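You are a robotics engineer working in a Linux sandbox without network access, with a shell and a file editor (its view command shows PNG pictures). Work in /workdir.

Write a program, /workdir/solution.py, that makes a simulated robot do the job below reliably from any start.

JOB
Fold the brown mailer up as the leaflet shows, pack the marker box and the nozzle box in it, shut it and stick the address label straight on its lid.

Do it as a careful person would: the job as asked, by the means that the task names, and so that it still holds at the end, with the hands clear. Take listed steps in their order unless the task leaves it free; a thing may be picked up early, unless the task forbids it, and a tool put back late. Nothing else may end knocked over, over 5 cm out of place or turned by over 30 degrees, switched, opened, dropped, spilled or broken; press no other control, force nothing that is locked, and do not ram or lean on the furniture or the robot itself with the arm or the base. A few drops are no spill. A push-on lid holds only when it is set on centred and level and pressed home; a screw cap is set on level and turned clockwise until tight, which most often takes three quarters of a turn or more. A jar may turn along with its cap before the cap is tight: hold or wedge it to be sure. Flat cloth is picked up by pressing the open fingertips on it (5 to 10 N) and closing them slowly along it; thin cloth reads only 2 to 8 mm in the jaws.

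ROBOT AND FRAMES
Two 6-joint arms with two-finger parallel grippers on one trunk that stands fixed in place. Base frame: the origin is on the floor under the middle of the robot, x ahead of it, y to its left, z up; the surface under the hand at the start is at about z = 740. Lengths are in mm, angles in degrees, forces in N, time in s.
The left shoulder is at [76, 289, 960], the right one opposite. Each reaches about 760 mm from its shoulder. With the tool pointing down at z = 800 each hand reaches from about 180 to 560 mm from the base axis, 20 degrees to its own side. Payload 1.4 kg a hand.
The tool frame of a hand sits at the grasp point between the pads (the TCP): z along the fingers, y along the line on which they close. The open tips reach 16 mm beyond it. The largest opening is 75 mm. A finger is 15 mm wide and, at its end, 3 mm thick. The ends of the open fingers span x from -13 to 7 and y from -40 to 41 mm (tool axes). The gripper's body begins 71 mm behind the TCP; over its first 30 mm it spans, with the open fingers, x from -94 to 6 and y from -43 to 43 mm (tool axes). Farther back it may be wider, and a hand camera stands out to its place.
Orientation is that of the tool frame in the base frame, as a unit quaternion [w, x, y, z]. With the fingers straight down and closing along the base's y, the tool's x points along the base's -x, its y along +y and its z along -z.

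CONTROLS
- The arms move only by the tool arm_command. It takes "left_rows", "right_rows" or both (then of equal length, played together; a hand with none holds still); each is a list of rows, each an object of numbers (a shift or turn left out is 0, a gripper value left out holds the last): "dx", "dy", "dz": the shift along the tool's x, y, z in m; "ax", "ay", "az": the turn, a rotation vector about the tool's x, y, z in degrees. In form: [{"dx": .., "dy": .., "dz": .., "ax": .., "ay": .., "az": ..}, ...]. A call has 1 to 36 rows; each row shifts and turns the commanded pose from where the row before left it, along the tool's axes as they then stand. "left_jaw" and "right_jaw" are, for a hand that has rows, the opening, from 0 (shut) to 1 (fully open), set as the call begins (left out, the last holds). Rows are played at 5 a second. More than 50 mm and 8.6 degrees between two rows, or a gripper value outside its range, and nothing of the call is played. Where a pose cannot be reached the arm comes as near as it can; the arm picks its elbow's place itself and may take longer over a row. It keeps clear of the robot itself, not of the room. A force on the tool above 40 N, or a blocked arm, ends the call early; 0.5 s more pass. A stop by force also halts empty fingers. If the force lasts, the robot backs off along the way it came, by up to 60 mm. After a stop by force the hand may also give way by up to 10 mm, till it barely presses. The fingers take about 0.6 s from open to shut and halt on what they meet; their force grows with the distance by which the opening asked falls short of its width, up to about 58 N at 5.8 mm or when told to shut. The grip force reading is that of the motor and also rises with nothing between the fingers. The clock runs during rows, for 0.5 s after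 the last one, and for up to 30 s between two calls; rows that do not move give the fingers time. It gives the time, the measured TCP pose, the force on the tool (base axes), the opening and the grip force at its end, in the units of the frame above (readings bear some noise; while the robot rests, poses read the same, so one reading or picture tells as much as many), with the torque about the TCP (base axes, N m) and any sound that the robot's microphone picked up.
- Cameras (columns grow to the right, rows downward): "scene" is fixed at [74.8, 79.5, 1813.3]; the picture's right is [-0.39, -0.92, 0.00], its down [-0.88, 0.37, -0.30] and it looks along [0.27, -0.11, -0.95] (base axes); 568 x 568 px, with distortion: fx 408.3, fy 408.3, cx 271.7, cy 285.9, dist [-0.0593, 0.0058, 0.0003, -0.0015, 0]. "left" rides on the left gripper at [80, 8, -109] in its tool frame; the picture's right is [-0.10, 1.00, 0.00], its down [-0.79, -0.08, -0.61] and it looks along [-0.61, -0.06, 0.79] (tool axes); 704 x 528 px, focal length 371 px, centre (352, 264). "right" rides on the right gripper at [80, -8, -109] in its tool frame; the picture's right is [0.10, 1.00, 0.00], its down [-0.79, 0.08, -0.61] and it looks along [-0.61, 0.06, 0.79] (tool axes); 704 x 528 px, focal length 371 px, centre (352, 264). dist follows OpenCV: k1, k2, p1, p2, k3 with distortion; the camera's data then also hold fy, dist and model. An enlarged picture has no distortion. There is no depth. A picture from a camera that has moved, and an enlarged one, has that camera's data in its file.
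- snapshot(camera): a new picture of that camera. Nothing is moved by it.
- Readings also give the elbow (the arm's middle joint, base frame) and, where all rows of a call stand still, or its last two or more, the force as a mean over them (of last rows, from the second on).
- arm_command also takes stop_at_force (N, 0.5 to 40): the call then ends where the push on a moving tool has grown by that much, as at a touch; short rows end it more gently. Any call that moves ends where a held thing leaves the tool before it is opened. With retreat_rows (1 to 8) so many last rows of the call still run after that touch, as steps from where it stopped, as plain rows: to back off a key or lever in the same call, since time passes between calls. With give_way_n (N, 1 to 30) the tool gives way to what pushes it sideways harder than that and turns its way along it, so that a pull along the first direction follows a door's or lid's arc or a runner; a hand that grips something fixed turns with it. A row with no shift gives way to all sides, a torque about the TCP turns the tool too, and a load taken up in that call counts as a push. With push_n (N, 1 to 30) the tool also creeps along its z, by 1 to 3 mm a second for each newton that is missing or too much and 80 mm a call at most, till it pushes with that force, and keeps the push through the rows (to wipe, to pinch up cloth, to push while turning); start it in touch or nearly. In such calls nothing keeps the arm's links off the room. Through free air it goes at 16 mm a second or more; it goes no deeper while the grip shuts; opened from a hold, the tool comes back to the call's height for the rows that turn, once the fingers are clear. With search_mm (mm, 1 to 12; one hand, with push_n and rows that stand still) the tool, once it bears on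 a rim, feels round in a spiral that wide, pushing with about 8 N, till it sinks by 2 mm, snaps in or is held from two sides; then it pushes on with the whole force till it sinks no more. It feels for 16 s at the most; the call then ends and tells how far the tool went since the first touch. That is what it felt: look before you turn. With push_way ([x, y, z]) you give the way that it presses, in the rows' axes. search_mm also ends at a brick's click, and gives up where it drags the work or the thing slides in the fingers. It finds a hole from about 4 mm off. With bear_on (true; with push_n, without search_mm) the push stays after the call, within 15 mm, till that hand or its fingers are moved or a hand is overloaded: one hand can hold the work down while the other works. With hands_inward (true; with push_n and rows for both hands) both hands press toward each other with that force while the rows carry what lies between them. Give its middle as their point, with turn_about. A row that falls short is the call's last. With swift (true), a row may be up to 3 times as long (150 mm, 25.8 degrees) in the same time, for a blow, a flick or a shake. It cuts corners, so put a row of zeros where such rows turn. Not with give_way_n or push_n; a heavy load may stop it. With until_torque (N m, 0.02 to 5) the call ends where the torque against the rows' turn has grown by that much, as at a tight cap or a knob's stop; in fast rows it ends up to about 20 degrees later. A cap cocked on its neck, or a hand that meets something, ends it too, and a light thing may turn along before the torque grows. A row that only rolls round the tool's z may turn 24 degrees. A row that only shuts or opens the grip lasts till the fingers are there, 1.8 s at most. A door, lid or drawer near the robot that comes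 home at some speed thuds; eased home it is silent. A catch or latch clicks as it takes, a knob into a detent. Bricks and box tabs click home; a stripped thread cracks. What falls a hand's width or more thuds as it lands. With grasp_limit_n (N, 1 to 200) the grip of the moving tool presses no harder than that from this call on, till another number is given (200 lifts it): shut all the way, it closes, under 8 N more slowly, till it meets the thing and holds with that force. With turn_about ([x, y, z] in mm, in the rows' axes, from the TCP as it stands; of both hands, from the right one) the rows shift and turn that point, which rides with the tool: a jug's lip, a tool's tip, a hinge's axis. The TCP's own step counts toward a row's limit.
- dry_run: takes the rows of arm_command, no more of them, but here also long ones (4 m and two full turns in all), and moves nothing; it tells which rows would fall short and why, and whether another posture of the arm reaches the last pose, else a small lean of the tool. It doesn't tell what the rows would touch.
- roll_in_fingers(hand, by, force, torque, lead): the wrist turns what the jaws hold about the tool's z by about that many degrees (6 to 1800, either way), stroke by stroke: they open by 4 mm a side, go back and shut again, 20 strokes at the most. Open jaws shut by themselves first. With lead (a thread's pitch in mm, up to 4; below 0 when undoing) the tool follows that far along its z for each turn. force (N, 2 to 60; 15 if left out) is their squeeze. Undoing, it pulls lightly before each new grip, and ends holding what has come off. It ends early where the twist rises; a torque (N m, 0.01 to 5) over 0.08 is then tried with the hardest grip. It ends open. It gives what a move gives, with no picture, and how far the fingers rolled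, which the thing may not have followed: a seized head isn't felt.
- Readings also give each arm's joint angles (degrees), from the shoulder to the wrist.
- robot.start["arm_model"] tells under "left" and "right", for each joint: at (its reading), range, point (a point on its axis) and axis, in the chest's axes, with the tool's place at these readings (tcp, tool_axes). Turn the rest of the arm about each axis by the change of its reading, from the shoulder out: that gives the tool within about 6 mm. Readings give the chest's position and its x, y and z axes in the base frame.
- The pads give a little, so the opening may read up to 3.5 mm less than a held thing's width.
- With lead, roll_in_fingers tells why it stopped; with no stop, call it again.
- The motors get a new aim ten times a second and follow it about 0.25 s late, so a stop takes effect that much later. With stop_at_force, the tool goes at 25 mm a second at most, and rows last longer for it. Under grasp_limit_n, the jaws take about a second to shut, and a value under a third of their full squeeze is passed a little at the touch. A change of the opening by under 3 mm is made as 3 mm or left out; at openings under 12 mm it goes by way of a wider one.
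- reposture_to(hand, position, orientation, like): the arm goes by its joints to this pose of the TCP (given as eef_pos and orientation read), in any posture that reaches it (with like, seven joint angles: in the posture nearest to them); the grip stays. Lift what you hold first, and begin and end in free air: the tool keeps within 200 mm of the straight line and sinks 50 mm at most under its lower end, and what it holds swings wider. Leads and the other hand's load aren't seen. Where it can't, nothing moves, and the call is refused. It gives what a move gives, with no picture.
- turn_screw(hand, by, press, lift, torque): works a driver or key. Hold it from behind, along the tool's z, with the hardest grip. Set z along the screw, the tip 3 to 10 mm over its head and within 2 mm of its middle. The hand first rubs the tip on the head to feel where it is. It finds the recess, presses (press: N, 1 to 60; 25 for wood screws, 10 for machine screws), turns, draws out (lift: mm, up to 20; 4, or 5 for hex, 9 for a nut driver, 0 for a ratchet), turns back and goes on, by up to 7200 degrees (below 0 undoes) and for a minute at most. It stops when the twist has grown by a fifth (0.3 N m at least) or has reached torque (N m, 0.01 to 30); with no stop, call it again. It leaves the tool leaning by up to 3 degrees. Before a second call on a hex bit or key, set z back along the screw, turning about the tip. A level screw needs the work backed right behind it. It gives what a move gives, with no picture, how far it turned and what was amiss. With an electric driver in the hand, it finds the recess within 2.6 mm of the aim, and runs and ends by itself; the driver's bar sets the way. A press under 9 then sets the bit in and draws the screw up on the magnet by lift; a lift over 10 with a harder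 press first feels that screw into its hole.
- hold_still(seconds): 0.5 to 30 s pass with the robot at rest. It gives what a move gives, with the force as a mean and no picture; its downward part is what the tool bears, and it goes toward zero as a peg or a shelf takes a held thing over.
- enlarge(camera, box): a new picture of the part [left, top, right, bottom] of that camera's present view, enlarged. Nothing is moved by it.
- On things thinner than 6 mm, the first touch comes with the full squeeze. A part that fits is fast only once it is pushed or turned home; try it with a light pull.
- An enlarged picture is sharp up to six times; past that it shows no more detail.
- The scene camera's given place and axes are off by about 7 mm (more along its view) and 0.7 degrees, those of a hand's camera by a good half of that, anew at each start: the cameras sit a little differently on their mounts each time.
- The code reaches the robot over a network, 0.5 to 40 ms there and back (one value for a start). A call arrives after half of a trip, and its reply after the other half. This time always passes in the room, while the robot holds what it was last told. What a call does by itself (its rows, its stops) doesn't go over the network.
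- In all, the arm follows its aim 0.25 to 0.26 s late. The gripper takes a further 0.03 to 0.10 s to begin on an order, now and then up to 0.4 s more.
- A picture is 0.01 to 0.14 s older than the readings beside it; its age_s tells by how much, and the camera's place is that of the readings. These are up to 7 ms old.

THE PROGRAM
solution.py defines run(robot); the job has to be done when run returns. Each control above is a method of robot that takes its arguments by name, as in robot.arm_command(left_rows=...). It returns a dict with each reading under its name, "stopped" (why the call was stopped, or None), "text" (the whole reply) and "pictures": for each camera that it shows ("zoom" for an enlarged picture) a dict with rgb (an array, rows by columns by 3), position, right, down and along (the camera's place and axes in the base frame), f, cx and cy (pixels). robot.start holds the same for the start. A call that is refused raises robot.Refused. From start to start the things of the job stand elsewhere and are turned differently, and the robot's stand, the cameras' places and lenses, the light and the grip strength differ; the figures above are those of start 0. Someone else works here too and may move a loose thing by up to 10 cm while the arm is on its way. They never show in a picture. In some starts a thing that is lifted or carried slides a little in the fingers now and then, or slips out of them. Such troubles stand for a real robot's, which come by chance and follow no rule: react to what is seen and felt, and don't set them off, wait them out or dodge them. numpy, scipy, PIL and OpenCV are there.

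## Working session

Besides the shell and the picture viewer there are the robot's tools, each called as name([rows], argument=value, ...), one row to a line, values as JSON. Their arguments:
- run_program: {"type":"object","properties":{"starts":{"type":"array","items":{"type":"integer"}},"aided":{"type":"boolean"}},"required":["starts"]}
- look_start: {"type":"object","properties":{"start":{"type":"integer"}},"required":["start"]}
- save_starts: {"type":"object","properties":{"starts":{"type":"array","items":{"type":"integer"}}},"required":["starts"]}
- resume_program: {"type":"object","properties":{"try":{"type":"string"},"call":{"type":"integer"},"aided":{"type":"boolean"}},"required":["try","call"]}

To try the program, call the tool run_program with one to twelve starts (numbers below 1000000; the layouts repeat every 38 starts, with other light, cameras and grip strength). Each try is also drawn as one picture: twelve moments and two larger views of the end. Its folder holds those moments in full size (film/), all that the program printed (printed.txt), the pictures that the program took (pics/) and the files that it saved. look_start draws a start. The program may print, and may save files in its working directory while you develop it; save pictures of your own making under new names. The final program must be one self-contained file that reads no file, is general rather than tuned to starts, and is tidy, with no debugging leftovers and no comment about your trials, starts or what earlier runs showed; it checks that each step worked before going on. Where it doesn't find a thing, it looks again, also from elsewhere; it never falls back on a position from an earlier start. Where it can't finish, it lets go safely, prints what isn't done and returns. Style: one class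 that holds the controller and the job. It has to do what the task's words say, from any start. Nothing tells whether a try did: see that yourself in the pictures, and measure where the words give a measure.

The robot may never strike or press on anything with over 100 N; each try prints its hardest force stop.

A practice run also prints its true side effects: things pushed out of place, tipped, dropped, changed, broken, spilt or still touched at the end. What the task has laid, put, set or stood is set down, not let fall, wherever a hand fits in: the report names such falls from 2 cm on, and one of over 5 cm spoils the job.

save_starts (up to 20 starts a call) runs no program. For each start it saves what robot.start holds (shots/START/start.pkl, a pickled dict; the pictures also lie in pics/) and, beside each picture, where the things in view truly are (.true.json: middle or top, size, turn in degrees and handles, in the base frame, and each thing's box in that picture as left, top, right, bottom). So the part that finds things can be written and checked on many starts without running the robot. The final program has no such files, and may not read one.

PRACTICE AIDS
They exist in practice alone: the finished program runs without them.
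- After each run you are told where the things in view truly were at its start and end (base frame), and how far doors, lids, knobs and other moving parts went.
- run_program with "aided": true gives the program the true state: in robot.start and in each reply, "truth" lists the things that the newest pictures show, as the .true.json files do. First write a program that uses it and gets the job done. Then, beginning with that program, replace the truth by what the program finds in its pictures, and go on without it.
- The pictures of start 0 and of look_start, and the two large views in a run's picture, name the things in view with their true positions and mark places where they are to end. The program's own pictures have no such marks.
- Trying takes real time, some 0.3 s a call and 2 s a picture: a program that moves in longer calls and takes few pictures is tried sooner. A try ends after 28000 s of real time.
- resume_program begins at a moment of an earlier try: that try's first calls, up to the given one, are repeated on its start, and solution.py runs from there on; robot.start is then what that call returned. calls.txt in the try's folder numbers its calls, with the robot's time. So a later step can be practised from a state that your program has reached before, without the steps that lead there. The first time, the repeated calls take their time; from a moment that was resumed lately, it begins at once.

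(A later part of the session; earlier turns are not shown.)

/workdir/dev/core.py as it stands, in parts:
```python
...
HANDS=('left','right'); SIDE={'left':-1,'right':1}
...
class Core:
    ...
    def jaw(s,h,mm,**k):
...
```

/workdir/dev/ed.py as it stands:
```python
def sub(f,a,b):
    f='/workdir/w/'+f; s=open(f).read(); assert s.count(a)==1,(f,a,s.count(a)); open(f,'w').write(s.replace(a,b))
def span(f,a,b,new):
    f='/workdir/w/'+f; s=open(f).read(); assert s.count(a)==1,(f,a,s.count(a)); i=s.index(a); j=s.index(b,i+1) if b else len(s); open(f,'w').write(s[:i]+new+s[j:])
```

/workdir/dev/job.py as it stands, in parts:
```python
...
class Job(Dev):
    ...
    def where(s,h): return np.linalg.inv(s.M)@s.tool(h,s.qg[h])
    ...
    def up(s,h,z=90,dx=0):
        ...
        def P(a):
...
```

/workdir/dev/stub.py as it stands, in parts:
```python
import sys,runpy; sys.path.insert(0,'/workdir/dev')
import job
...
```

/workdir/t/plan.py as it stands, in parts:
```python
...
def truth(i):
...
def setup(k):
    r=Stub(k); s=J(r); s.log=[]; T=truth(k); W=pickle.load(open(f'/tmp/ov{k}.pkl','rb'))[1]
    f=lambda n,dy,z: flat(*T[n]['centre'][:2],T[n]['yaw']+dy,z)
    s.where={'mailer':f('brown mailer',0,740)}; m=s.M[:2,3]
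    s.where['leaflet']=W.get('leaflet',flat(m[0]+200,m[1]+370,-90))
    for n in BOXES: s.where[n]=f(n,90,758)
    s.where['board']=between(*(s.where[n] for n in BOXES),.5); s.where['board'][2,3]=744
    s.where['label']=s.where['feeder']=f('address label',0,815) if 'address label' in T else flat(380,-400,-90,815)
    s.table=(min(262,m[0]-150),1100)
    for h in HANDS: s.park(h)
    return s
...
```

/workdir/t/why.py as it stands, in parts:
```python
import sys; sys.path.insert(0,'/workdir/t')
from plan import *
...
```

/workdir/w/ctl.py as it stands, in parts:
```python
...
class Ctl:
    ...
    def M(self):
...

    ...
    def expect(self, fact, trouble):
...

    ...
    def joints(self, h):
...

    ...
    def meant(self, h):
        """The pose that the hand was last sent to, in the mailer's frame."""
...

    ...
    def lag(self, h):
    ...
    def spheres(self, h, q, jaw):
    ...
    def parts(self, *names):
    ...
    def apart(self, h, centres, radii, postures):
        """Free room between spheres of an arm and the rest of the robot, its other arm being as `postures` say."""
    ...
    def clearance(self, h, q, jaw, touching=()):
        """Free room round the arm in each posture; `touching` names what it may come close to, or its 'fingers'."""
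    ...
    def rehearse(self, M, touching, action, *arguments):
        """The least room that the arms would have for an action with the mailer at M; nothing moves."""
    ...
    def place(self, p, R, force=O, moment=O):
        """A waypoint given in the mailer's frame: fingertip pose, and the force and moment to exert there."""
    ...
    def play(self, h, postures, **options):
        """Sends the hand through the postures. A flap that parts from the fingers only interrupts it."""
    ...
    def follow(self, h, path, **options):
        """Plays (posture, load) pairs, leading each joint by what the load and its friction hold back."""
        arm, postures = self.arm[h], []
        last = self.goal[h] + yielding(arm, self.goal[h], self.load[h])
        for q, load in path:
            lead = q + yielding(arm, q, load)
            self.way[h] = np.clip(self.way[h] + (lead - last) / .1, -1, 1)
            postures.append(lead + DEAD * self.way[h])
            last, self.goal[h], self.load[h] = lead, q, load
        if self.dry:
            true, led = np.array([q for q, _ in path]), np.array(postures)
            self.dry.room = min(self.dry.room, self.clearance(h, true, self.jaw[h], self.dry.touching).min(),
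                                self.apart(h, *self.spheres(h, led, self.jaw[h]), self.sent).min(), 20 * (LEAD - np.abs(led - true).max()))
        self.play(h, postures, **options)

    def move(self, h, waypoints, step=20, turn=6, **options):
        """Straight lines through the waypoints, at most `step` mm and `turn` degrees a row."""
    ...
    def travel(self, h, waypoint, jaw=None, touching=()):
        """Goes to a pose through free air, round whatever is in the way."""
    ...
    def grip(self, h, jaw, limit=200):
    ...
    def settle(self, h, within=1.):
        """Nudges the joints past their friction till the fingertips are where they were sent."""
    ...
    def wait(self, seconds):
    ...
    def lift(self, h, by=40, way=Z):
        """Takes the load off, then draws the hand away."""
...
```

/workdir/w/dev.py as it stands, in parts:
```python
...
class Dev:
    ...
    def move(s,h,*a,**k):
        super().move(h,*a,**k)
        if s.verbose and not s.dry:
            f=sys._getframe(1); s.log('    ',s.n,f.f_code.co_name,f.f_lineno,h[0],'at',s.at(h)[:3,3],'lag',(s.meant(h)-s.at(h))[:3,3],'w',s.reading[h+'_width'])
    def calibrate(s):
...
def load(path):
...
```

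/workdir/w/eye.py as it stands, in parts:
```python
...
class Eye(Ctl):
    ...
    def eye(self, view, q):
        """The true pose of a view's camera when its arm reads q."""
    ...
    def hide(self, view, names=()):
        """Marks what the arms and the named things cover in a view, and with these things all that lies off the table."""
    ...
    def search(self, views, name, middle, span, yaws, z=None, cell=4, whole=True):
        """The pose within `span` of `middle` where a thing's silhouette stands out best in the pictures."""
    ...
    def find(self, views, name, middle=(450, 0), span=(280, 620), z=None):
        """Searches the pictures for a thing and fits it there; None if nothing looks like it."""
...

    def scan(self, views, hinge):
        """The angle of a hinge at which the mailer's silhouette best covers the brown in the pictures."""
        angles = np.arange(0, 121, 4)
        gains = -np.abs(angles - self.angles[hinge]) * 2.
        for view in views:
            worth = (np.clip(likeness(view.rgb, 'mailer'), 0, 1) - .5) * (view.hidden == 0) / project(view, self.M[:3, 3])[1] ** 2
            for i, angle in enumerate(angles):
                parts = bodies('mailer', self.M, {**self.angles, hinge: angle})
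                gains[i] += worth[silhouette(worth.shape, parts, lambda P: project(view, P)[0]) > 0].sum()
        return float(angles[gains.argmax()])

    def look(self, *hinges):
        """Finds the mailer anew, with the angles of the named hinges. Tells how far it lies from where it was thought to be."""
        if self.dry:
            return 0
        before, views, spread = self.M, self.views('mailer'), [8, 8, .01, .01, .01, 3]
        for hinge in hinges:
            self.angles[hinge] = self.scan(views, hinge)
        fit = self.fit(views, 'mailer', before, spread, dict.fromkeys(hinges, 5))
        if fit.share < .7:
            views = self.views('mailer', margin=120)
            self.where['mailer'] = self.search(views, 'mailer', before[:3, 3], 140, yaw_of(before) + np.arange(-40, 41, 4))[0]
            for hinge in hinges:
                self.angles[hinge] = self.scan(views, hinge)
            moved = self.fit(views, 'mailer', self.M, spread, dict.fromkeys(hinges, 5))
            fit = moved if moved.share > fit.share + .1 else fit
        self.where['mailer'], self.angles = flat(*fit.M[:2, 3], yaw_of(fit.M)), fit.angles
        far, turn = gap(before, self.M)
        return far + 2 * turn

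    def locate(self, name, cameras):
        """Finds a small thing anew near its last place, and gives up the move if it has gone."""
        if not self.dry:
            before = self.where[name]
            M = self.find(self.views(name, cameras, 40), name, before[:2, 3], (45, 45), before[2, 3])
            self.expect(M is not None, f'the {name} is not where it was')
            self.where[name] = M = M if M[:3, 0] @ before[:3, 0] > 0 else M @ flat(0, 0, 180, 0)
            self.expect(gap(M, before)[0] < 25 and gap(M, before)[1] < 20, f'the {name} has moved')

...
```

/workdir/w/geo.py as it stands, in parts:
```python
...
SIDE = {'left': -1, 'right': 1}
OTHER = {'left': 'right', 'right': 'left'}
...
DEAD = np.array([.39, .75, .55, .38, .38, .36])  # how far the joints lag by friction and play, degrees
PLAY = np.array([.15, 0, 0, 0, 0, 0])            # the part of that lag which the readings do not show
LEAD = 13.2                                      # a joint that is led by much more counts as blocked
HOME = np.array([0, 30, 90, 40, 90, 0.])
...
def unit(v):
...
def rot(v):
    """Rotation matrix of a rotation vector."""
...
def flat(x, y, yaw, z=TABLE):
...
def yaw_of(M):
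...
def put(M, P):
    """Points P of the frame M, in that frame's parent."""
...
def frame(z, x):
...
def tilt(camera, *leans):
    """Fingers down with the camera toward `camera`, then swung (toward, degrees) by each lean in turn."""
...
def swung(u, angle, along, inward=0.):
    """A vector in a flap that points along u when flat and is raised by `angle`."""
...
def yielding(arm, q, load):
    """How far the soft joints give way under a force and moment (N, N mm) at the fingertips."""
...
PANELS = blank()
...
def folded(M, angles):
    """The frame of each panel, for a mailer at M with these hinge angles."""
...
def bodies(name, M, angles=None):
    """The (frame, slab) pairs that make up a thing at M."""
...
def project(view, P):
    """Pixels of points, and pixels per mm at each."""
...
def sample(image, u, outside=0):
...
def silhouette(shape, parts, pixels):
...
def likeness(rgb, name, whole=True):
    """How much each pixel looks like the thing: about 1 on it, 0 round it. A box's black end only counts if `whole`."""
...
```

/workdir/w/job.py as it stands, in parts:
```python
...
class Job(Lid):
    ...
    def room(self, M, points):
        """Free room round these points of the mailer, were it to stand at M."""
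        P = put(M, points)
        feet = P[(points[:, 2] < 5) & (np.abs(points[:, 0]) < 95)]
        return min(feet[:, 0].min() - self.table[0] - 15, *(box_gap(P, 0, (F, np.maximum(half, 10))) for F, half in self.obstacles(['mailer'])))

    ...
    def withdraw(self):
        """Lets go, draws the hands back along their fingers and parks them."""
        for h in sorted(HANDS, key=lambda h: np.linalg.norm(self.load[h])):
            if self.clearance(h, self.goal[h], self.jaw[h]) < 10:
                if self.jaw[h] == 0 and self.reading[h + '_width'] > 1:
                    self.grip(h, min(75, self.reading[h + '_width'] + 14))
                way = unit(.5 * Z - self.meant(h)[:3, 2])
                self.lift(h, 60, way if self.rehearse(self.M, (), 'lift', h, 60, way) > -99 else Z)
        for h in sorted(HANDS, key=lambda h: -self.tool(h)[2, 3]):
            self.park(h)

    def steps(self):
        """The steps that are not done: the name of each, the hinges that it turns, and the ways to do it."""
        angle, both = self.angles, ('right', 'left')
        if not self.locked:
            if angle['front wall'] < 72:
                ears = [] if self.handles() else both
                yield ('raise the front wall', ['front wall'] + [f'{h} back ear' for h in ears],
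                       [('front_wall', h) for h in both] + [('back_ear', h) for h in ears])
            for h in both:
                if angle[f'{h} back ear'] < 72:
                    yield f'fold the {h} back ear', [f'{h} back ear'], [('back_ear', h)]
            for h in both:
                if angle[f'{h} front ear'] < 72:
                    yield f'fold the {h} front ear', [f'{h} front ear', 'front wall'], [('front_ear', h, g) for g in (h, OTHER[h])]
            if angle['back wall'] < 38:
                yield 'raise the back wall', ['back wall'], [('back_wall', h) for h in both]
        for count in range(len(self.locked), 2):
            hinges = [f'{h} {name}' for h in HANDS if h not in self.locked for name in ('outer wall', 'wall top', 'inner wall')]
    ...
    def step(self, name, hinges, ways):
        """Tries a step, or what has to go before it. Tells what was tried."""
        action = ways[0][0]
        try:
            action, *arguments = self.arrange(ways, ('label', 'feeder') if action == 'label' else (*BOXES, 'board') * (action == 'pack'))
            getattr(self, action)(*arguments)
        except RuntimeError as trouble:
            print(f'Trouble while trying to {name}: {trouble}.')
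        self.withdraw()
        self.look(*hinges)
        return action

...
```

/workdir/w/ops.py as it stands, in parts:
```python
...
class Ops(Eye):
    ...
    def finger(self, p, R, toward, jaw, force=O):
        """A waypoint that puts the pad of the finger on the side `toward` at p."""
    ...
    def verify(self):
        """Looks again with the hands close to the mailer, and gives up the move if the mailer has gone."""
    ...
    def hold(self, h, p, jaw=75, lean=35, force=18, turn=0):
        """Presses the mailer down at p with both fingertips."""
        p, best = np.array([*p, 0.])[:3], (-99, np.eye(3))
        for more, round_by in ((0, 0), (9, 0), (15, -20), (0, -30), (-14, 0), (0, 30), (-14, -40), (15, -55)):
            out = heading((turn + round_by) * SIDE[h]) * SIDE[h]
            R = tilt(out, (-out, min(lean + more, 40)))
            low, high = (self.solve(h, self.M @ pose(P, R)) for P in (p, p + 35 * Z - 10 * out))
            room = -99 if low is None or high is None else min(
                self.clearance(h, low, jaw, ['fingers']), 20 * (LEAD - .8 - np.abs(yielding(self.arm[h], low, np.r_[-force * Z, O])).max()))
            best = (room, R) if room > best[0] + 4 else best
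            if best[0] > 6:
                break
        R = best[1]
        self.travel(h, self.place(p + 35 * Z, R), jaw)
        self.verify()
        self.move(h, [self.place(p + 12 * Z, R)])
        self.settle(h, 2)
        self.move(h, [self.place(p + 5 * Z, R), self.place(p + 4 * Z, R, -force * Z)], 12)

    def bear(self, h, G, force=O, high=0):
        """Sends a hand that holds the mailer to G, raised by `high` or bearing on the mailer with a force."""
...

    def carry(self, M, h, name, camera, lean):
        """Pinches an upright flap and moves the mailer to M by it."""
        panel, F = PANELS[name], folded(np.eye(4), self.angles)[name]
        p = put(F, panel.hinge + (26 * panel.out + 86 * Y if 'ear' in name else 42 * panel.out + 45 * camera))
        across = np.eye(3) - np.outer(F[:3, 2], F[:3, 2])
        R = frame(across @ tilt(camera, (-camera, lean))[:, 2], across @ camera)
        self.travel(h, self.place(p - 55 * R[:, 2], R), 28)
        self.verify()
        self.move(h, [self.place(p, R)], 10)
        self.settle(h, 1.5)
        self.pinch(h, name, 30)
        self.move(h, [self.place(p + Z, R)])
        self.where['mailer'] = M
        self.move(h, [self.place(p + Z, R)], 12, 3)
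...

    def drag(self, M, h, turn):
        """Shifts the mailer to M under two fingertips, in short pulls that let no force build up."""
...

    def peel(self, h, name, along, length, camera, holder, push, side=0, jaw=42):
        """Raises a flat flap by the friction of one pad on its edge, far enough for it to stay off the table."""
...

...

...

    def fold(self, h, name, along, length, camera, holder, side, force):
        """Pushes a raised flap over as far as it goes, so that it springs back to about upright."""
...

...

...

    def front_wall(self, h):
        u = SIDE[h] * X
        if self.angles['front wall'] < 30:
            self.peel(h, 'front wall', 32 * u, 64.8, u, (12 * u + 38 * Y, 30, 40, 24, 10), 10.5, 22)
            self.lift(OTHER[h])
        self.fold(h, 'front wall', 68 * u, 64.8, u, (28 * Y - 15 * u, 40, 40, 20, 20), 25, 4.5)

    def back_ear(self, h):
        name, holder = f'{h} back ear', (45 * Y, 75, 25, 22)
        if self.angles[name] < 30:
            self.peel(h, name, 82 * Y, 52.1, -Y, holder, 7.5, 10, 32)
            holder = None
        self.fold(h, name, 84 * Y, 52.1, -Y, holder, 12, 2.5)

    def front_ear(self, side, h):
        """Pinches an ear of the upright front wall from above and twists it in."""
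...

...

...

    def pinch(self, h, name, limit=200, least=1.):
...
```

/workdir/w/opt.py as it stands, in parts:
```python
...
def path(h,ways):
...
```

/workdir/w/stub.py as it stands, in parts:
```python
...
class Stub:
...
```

View /tmp/m.png

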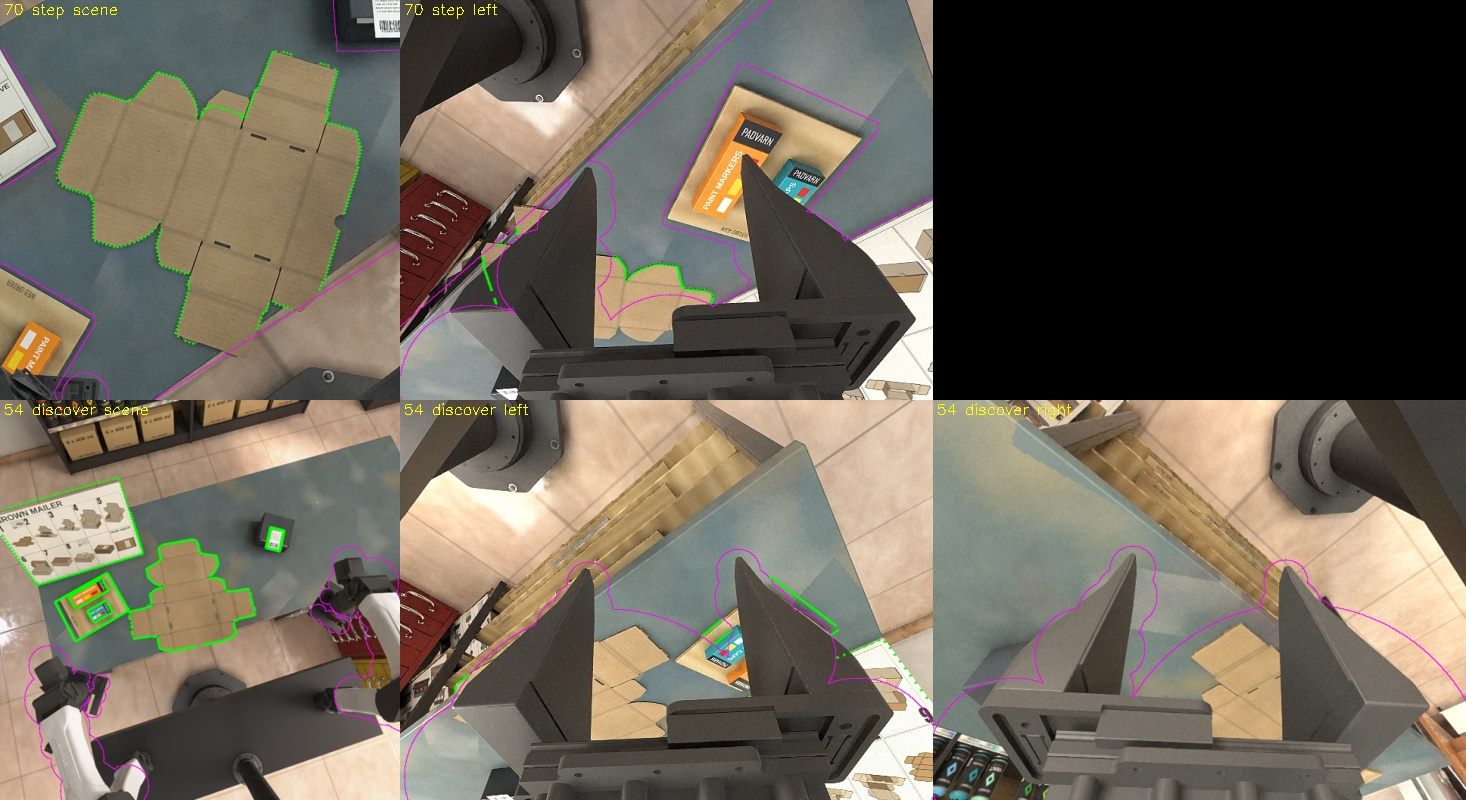

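```bash
cd /workdir
python - <<'E'
import sys; sys.path.insert(0,'/workdir/dev')
from ed import *
span('ops.py','    def carry(self','    def drag(self','''    def take(self, h, name, camera, lean):
        """Pinches an upright flap from above; gives the place and the orientation of the grip."""
        panel, F = PANELS[name], folded(np.eye(4), self.angles)[name]
        p = put(F, panel.hinge + (26 * panel.out + 86 * Y if 'ear' in name else 42 * panel.out + 45 * camera))
        across = np.eye(3) - np.outer(F[:3, 2], F[:3, 2])
        R = frame(across @ tilt(camera, (-camera, lean))[:, 2], across @ camera)
        self.travel(h, self.place(p - 55 * R[:, 2], R), 28)
        self.verify()
        self.move(h, [self.place(p, R)], 10)
        self.settle(h, 1.5)
        self.pinch(h, name, 30)
        return p, R

    def release(self, h):
        self.grip(h, 24)
        self.lift(h, 55, -self.meant(h)[:3, 2])

    def carry(self, M, h, *handle):
        """Moves the mailer to M by a flap."""
        p, R = self.take(h, *handle)
        self.move(h, [self.place(p + Z, R)])
        self.where['mailer'] = M
        self.move(h, [self.place(p + Z, R)], 12, 3)
        self.settle(h, 2)
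        self.release(h)

''')
span('ops.py','    def peel(self','    def fold(self','''    def peel(self, h, holder, push=7.5, jaw=32):
        """Raises a flat back ear by the friction of one pad on its edge, far enough for it to stay off the table."""
        g, u, name, top = OTHER[h], SIDE[h] * X, f'{h} back ear', 44
        hinge = 89.9 * u + 82 * Y + .5 * Z

        def way(a, inward=0, up=0, out=0, high=0, leaning=None):
            R = tilt(-Y, (Y, 10), (-u, 8 + max(0, (leaning or a) - 14) * .55))
            G = self.finger(hinge + swung(u, a, 52.1 + out) + high * Z, R, u, jaw)[0]
            return G, self.place(O, R, swung(u, a, -inward, up))[1]

        self.travel(h, way(0, out=8, high=30), jaw)
        self.hold(g, *holder)
        self.verify()
        held, weight = self.meant(g), self.load[g][2] * Z
        self.move(h, [way(0, out=5, high=7)], 6)
        self.settle(h)
        self.move(h, [way(0, 0, -2, 3), way(0, 0, -5, 3)], 4)
        self.move(h, [way(0, 5.5, -5)], 4)
        self.bear(g, held, weight + u * push / 5)
        self.move(h, [way(0, push, -4)], 5)
        for angles in ((0, 1, 2, 4, 7, 10, 13), (15, 17, 19), (22, 25, 28), (33, 38, top)):
            self.move(h, [way(a, push * (1 - max(0, a - 24) / 60), push / 4 * min(1, (a + 1) / 14)) for a in angles], 4)
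            self.expect(self.lag(h) @ swung(u, angles[-1], 1) < 18, f'the {h} hand slipped off the {name}')
        self.wait(4)
        self.move(h, [way(top * .7, 4, 1, leaning=top)], 8)
        self.bear(g, held, weight)
        self.move(h, [way(top * .45, leaning=top), way(top * .45, out=15, leaning=top), way(top * .45, out=15, high=35, leaning=top)], 8)
        self.angles[name] = 18.

    def prise(self, h, lean):
        """Slips a finger under the flat front wall while the other hand lifts the blank by an ear, then bends the wall up."""
        g, u, top, force = OTHER[h], SIDE[h] * X, 66, 4.

        def way(a, up=0, off=O):
            R = tilt(u, (-u, 15), (Y, np.interp(a, (20, top), (44, 24))))
            p = 34 * u - 56.4 * Y + swung(-Y, a, 64.8) + 19 * R[:, 2] + off
            return self.finger(p, R, -Y, self.jaw[h], swung(-Y, a, -.3 * up, up))

        self.jaw[h] = 75
        self.travel(h, way(17, off=40 * Z - 26 * Y))
        p, R = self.take(g, f'{g} back ear', -Y, lean)
        self.move(h, [way(17, off=4 * Z - 26 * Y)], 10)
        self.move(g, [self.place(p + 50 * Z, rot(X * -3) @ R)], 8)
        self.move(h, [way(17)], 6)
        self.settle(h, 1.5)
        self.move(g, [self.place(p + 3 * Z, R)], 6)
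        self.release(g)
        self.hold(g, -28 * u + 5 * Y, 36, 35, 16, 10)
        for a in np.linspace(24, top, 5):
            self.move(h, [way(a, force)], 5)
            force = np.clip(force + .15 * self.lag(h) @ swung(-Y, a, 0, 1), 1, 9)
        self.wait(5)
        self.move(h, [way(48, force / 2), way(30), way(30, off=-22 * Y), way(30, off=50 * Z - 22 * Y)], 8)
        self.angles['front wall'] = 33.

''')
span('ops.py','    def front_wall(self','    def front_ear(self','''    def front_wall(self, h):
        u = SIDE[h] * X
        self.fold(h, 'front wall', 68 * u, 64.8, u, (28 * Y - 15 * u, 40, 40, 18, 20), 25, 4.5)

    def back_ear(self, h):
        name, holder = f'{h} back ear', (45 * Y, 75, 25, 18)
        if self.angles[name] < 30:
            self.peel(h, holder)
            holder = None
        self.fold(h, name, 84 * Y, 52.1, -Y, holder, 12, 2.5)

''')
sub('geo.py',"LEAD = 13.2                                      # a joint that is led by much more counts as blocked","LEAD = 11.5                                      # a joint that is led by much more counts as blocked")
span('ctl.py','        last = self.goal[h] + yielding','        self.play(h, postures, **options)','''        gives = np.array([yielding(arm, q, load) for q, load in [(self.goal[h], self.load[h]), *path]])
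        strain = np.abs(gives).max(1, keepdims=True) / LEAD
        last, *leads = np.array([self.goal[h], *(q for q, _ in path)]) + gives / np.maximum(strain, 1)
        for lead in leads:
            self.way[h] = np.clip(self.way[h] + (lead - last) / .1, -1, 1)
            postures.append(lead + DEAD * self.way[h])
            last = lead
        self.goal[h], self.load[h] = path[-1]
        if self.dry:
            self.dry.room = min(self.dry.room, self.clearance(h, np.array([q for q, _ in path]), self.jaw[h], self.dry.touching).min(),
                                self.apart(h, *self.spheres(h, np.array(postures), self.jaw[h]), self.sent).min(), 100 * (1.2 - strain.max()))
''')
sub('ops.py',"20 * (LEAD - .8 - np.abs(yielding(self.arm[h], low, np.r_[-force * Z, O])).max()))","8 * (LEAD + 1 - np.abs(yielding(self.arm[h], low, np.r_[-force * Z, O])).max()))")
span('eye.py',"        for hinge in hinges:\n            self.angles[hinge] = self.scan(views, hinge)\n        fit = self.fit(views, 'mailer', before","        self.where['mailer'], self.angles = flat",'''        fit = self.fit(views, 'mailer', before, spread)
        if fit.share < .65:
            wider = self.views('mailer', margin=120)
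            moved = self.fit(wider, 'mailer', self.search(wider, 'mailer', before[:3, 3], 140, yaw_of(before) + np.arange(-40, 41, 4))[0], spread)
            fit, views = (moved, wider) if moved.share > fit.share + .1 else (fit, views)
        if hinges:
            self.where['mailer'] = fit.M
            for hinge in hinges:
                self.angles[hinge] = self.scan(views, hinge)
            fit = self.fit(views, 'mailer', fit.M, spread, dict.fromkeys(hinges, 5))
''')
span('job.py',"            if angle['front wall'] < 72:","            for h in both:\n                if angle[f'{h} front ear']",'''            if ears := [h for h in both if angle[f'{h} back ear'] < 72]:
                yield f'fold the {ears[0]} back ear', [f'{h} back ear' for h in ears], [('back_ear', h) for h in ears]
            if angle['front wall'] < 20:
                yield 'prise up the front wall', ['front wall'], [('prise', h, lean) for lean in (10, 28) for h in both]
            if angle['front wall'] < 72:
                yield 'raise the front wall', ['front wall'], [('front_wall', h) for h in both]
''')
sub('job.py',"""        feet = P[(points[:, 2] < 5) & (np.abs(points[:, 0]) < 95)]
        return min(feet[:, 0].min() - self.table[0] - 15,""","""        return min(put(M, PANELS['bottom'].corners)[:, 0].min() - self.table[0] - 5,""")
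sub('job.py',"        self.look(*hinges)\n","        self.look(*arguments[2:3] if action == 'carry' else () if action == 'drag' else hinges)\n")
sub('job.py',"        action = ways[0][0]\n","        action, *arguments = ways[0]\n")
sub('dev.py',"'w',s.reading[h+'_width'])","'w',s.reading[h+'_width'],'lead %.1f'%np.abs(s.sent[h]-s.joints(h)).max())")
E
cat t/a.py | head -40; cat w/stub.py | head -60
```

```text
import sys,json; sys.path.insert(0,'/workdir/w')
from eye import *
from dev import *
class R: pass
def truth(i):
    D={}
    for c in ('scene','left','right'):
        for t in json.load(open(f'/workdir/shots/{i}/pics/000_{c}.true.json'))['things']: D[t['name']]=t
    return D
ims=[]; W={}
for k in range(int(sys.argv[1]),int(sys.argv[2])):
    r=R(); r.start=pickle.load(open(f'/workdir/shots/{k}/start.pkl','rb')); p=r.start['pictures']['scene']
    K=np.array([[p['f'],0,p['cx']],[0,p['f'],p['cy']],[0,0,1]]); p['rgb']=cv2.undistort(p['rgb'],K,np.array(p['dist']))
    s=Eye(r); V=[s.hide(v) for v in s.lens.values()]; T=truth(k); t=time.time(); o=[]
    old=s.search
    def search(*a,**kw): x=old(*a,**kw); s.score=x[1]; return x
    s.search=search
    for n,tn,dy in (('mailer','brown mailer',0),('marker box','marker box',90),('nozzle box','nozzle box',90),('label','address label',0),('leaflet','',0)):
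        M=s.find(V,n,*(((620,0),(240,620)) if n=='leaflet' else ()))
        if M is not None: s.where[n]=M
        if M is None: o.append(f'{n[:3]} NONE {s.score:.2f}')
        elif tn in T: o.append('%s %.2f %3d %3d'%(n[:3],s.score,np.linalg.norm(M[:2,3]-T[tn]['centre'][:2]),(yaw_of(M)-T[tn]['yaw']-dy+90)%180-90))
        else: o.append('%s %.2f %s %d'%(n[:3],s.score,(M[:2,3]-T['brown mailer']['centre'][:2]).round(),yaw_of(M)))
    print(k,' | '.join(o),'%.1fs'%(time.time()-t)); pickle.dump((overlay(s,V[2],size=250,tag=str(k)),s.where),open(f'/tmp/ov{k}.pkl','wb'))
import sys,runpy,time; sys.path.insert(0,'/workdir/w')
from dev import *
from ctl import *
class Stub:
    class Refused(Exception): pass
    def __init__(s,k):
        s.start=pickle.load(open(f'/workdir/shots/{k}/start.pkl','rb')); s.r=dict(s.start); s.job=None
    def sync(s,j):
        s.job=j; s.q=dict(j.goal); s.report(); j.reading=s.r
    def report(s):
        s.r=dict(s.r); s.r['text']='time\nheard: click, click'; s.r['stopped']=None
        for h in HANDS:
            F=fk(s.job.arm[h],s.q[h]+PLAY*s.job.way[h])@inv(TIP); s.r[h+'_eef_pos']=F[:3,3]; s.r[h+'_orientation']=np.roll(Rotation.from_matrix(F[:3,:3]).as_quat(),1); s.r[h+'_joint angles']=np.insert(s.q[h],2,0)
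        return s.r
    def arm_command(s,**k):
        j=s.job
        for h in HANDS:
            if h+'_jaw' in k: s.r[h+'_width']=max(getattr(s,'width',2.3),75*k[h+'_jaw'])
            for w in k.get(h+'_rows',[]):
                assert np.linalg.norm([w['dx'],w['dy'],w['dz']])<=.05 and np.linalg.norm([w['ax'],w['ay'],w['az']])<=8.6
            if h+'_rows' in k: s.q[h]=j.goal[h]
        return s.report()
    def hold_still(s,**k): return s.r
    def reposture_to(s,**k): return s.r
class Ghost:
    """mixin: no pictures; records least clearances"""
    def look(s,*a): return 0
    def settle(s,*a): pass
    def follow(s,h,path,**k):
        q=np.array([p[0] for p in path]); C,R=s.spheres(h,q,s.jaw[h]); g=OTHER[h]; D,S=s.spheres(g,s.goal[g],s.jaw[g])
        low={'arms':(np.linalg.norm(C[...,None,:]-D,axis=-1)-S-R[:,None]).min(),'plat':box_gap(C,R,PLATFORM).min()}
        for n in s.where:
            if n in('feeder','leaflet','board'): low[n]=min(box_gap(C,R,(F@b.centre,b.half)).min() for F,b in s.parts(n))
        low['palm']=min(box_gap(C[:,:13],R[:13],(F@b.centre,b.half)).min()+5 for F,b in s.parts('mailer'))
        qq=np.array([p[0]+yielding(s.arm[h],*p) for p in path]); C2,R2=s.spheres(h,qq,s.jaw[h]); low['cmd']=box_gap(C2,R2,PLATFORM).min()
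        rg=s.arm[h].range; low['joint']=5*min((qq-rg[:,0]).min(),(rg[:,1]-qq).min())
        f=sys._getframe(2)
        for n,v in low.items():
            if v<s.low.get(n,(1e9,))[0]: s.low[n]=(round(v),f.f_code.co_name,f.f_lineno,h[0])
        s.swept.append(put(inv(s.M),C.reshape(-1,3)).reshape(C.shape))
        if s.fast:
            s.goal[h],s.load[h]=path[-1]; s.sent[h]=s.goal[h]; s.robot.q[h]=s.goal[h]; s.reading=s.robot.report(); return
        return super().follow(h,path,**k)
    def play(s,h,p,**k):
        if not s.fast: return super().play(h,p,**k)
        s.robot.r[h+'_width']=max(getattr(s.robot,'width',2.3),s.jaw[h]); s.reading=s.robot.report()
    def route(s,h,end,jaw,touching=()):
        if not s.fast: return super().route(h,end,jaw,touching)
        s.goal[h]=end; return np.array([end,end])
def ghost(cls,k=35,fast=True):
    r=Stub(k); s=type('G',(Ghost,cls),{})(r); s.low={}; s.swept=[]; s.fast=fast; r.sync(s); return s
```

```bash
cd /workdir && python - <<'E'
import sys; sys.path.insert(0,'/workdir/dev')
from ed import *
span('eye.py',"    def look(self","    def locate(self",'''    def match(self, views, M, hinges):
        """Fits the mailer from M on: first its place, then the angles of the named hinges as well."""
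        spread, before = [8, 8, .01, .01, .01, 3], self.angles
        fit = self.fit(views, 'mailer', M, spread)
        if hinges:
            self.angles = dict(before)
            for hinge in hinges:
                self.angles[hinge] = self.scan(views, fit.M, hinge)
            fit = self.fit(views, 'mailer', fit.M, spread, dict.fromkeys(hinges, 5))
        self.angles = before
        return fit

    def look(self, *hinges):
        """Finds the mailer anew, with the angles of the named hinges. Tells how far it lies from where it was thought to be."""
        if self.dry:
            return 0
        before = self.M
        fit = self.match(self.views('mailer'), before, hinges)
        if fit.share < .65:
            views = self.views('mailer', margin=120)
            moved = self.match(views, self.search(views, 'mailer', before[:3, 3], 140, yaw_of(before) + np.arange(-40, 41, 4))[0], hinges)
            fit = moved if moved.share > fit.share + .1 else fit
        self.where['mailer'], self.angles = flat(*fit.M[:2, 3], yaw_of(fit.M)), fit.angles
        far, turn = gap(before, self.M)
        return far + 2 * turn

''')
sub('eye.py',"def scan(self, views, hinge):","def scan(self, views, M, hinge):")
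sub('eye.py',"project(view, self.M[:3, 3])[1] ** 2","project(view, M[:3, 3])[1] ** 2")
sub('eye.py',"parts = bodies('mailer', self.M, {**self.angles, hinge: angle})","parts = bodies('mailer', M, {**self.angles, hinge: angle})")
E
cat > t/edges.py <<'E'
import sys,json; sys.path.insert(0,'/workdir/t')
from plan import *
E={}
for k in range(38):
    r=Stub(k); p=r.start['pictures']['scene']
    K=np.array([[p['f'],0,p['cx']],[0,p['f'],p['cy']],[0,0,1]]); p['rgb']=cv2.undistort(p['rgb'],K,np.array(p['dist']))
    s=Eye(r); V=[s.hide(v) for v in s.lens.values()]; s.where['mailer']=M=s.find(V[2:],'mailer',(400,-40),(210,350)); T=truth(k)['brown mailer']
    ahead=np.arange(100,1100,3.); grid=np.array([[(x,y,TABLE) for y in range(-300,301,10)] for x in ahead]); sums=np.zeros((2,len(ahead)))
    for view in V[2:]:
        u=project(view,grid)[0]; seen=sample(view.hidden|cv2.dilate(silhouette(view.hidden.shape,s.parts('mailer'),lambda P:project(view,P)[0]),np.ones((5,5),'u1')),u,1)==0
        sums+=(seen*(sample(likeness(view.rgb,'mailer'),u)>.45)).sum(1),seen.sum(1)
    off=ahead[sums[0]>.5*sums[1]+1]; d=T['centre'][0]-M[0,3]
    E[k]=(off[off<M[0,3]-60].max(initial=100)+d,off[off>M[0,3]+250].min(initial=1100)+d)
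    print(k,T['centre'][:2],T['yaw'],np.round(E[k]),round(T['centre'][0]-E[k][0]),end=' | ')
pickle.dump(E,open('/workdir/t/edges.pkl','wb'))
E
OPENBLAS_NUM_THREADS=1 timeout 500 python t/edges.py
```

```text
0 [382.0, -150.0] -122.0 [217. 817.] 165 | 1 [477.0, 57.0] -64.0 [356. 962.] 121 | 2 [400.0, -154.0] -84.0 [215. 650.] 185 | 3 [424.0, -50.0] -106.0 [213. 942.] 211 | 4 [272.0, 5.0] -93.0 [ 96. 594.] 176 | 5 [365.0, -44.0] -100.0 [101. 782.] 264 | 6 [455.0, -174.0] -108.0 [ 252. 1077.] 203 | 7 [429.0, -138.0] -102.0 [ 256. 1072.] 173 | 8 [418.0, -154.0] -105.0 [211. 817.] 207 | 9 [487.0, -97.0] -113.0 [264. 855.] 223 | 10 [368.0, -25.0] -88.0 [214. 646.] 154 | 11 [427.0, 43.0] -113.0 [264. 867.] 163 | 12 [472.0, -11.0] -118.0 [259. 868.] 213 | 13 [287.0, 113.0] -102.0 [110. 764.] 177 | 14 [368.0, -129.0] -77.0 [213. 621.] 155 | 15 [352.0, -96.0] -88.0 [217. 613.] 135 | 16 [282.0, -9.0] -120.0 [103. 778.] 179 | 17 [476.0, 15.0] -120.0 [312. 912.] 164 | 18 [278.0, 24.0] -101.0 [108. 765.] 170 | 19 [425.0, -7.0] -122.0 [259. 868.] 166 | 20 [431.0, -94.0] -68.0 [314. 908.] 117 | 21 [368.0, -92.0] -80.0 [264. 867.] 104 | 22 [467.0, -180.0] -100.0 [261. 717.] 206 | 23 [365.0, 56.0] -93.0 [258. 870.] 107 | 24 [447.0, -25.0] -54.0 [303. 924.] 144 | 25 [470.0, 5.0] -96.0 [361. 964.] 109 | 26 [473.0, -37.0] -119.0 [260. 866.] 213 | 27 [443.0, -13.0] -119.0 [307. 919.] 136 | 28 [367.0, 80.0] -109.0 [211. 817.] 156 | 29 [370.0, -145.0] -105.0 [ 82. 766.] 288 | 30 [356.0, -171.0] -113.0 [ 95. 761.] 261 | 31 [325.0, -120.0] -73.0 [245. 584.] 80 | 32 [284.0, -226.0] -83.0 [221. 545.] 63 | 33 [430.0, -177.0] -100.0 [260. 923.] 170 | 34 [376.0, -113.0] -96.0 [261. 864.] 115 | 35 [408.0, -31.0] -90.0 [214. 811.] 194 | 36 [448.0, 85.0] -124.0 [260. 869.] 188 | 37 [380.0, -65.0] -96.0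 [303. 657.] 77 | 
```

```bash
cd /workdir && sed -i "s/    s.table=(min(262,m\[0\]-150),1100)/    s.table=(min(pickle.load(open('\/workdir\/t\/edges.pkl','rb'))[k][0],m[0]-104),1100)/" t/plan.py && export OPENBLAS_NUM_THREADS=1 && (timeout 400 python t/plan.py 0 13 25 > /tmp/p1.txt 2>&1 & timeout 400 python t/plan.py 24 35 1 > /tmp/p2.txt 2>&1; wait); cat /tmp/p1.txt /tmp/p2.txt
```

```text
0 (382,-150,-122) be [cr rbe10 380,-90,-95] be [cr rbe10 425,-135,-85] p2 fw fe [cr fw10 380,-90,-95] fe bw sw [cr fw10 395,0,-90] sw p p w w c s FAIL Trouble while trying to stick the label on: there is no place for the mailer. 36s
13 (287,113,-102) be be [cl lbe10 395,60,-115] p1 fw1 [cl fw10 380,45,-95] fe fe bw sw [cl fw10 395,90,-70] sw p p [cl fw10 395,0,-90] w [cr fw10 395,-15,-85] w c s [dr -50 440,-75,-85] l1 39s
25 (470,5,-96) be be p1 fw fe fe [cl fw10 440,0,-95] bw sw sw p(40,25,0) p1 w [cr fw10 440,-45,-85] w c1 s [dl -50 440,90,-85] l 22s
24 (447,-25,-54) be1 [cl lbe10 395,0,-90] be [cl lbe10 425,0,-110] p1 fw FAIL the left hand cannot reach [456.   5. 804.] 21s
35 (408,-31,-90) be be [cr rbe10 425,-90,-80] p fw fe [cr fw10 395,-45,-95] fe bw sw [cr fw10 395,30,-90] sw p p w w c s l 29s
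1 (477,57,-64) be1 [cl lbe10 440,-15,-90] be p fw fe fe [cr fw10 440,0,-95] bw sw sw p p(10,0,-12) w [cr fw10 440,-45,-85] w c1 s [dl -50 440,90,-85] l 17s
```

```bash
cd /workdir && python - <<'E'
import sys; sys.path.insert(0,'/workdir/dev')
from ed import *
span('job.py',"                way = unit(.5 * Z - self.meant(h)[:3, 2])","        for h in sorted(HANDS, key=lambda h: -self.tool","""                back, home = -self.meant(h)[:3, 2], unit(put(inv(self.M), self.arm[h].points[1]) - self.meant(h)[:3, 3])
                ways = (way for way in unit([back + .5 * Z, Z, Z + home, home]) if self.rehearse(self.M, (), 'lift', h, 60, way) > -99)
                for way in islice(ways, 1):
                    self.lift(h, 60, way)
""")
E
export OPENBLAS_NUM_THREADS=1; (timeout 1500 python t/plan.py $(seq 0 37) > /tmp/p1.txt 2>&1 &)
```

```text
(no output)
```

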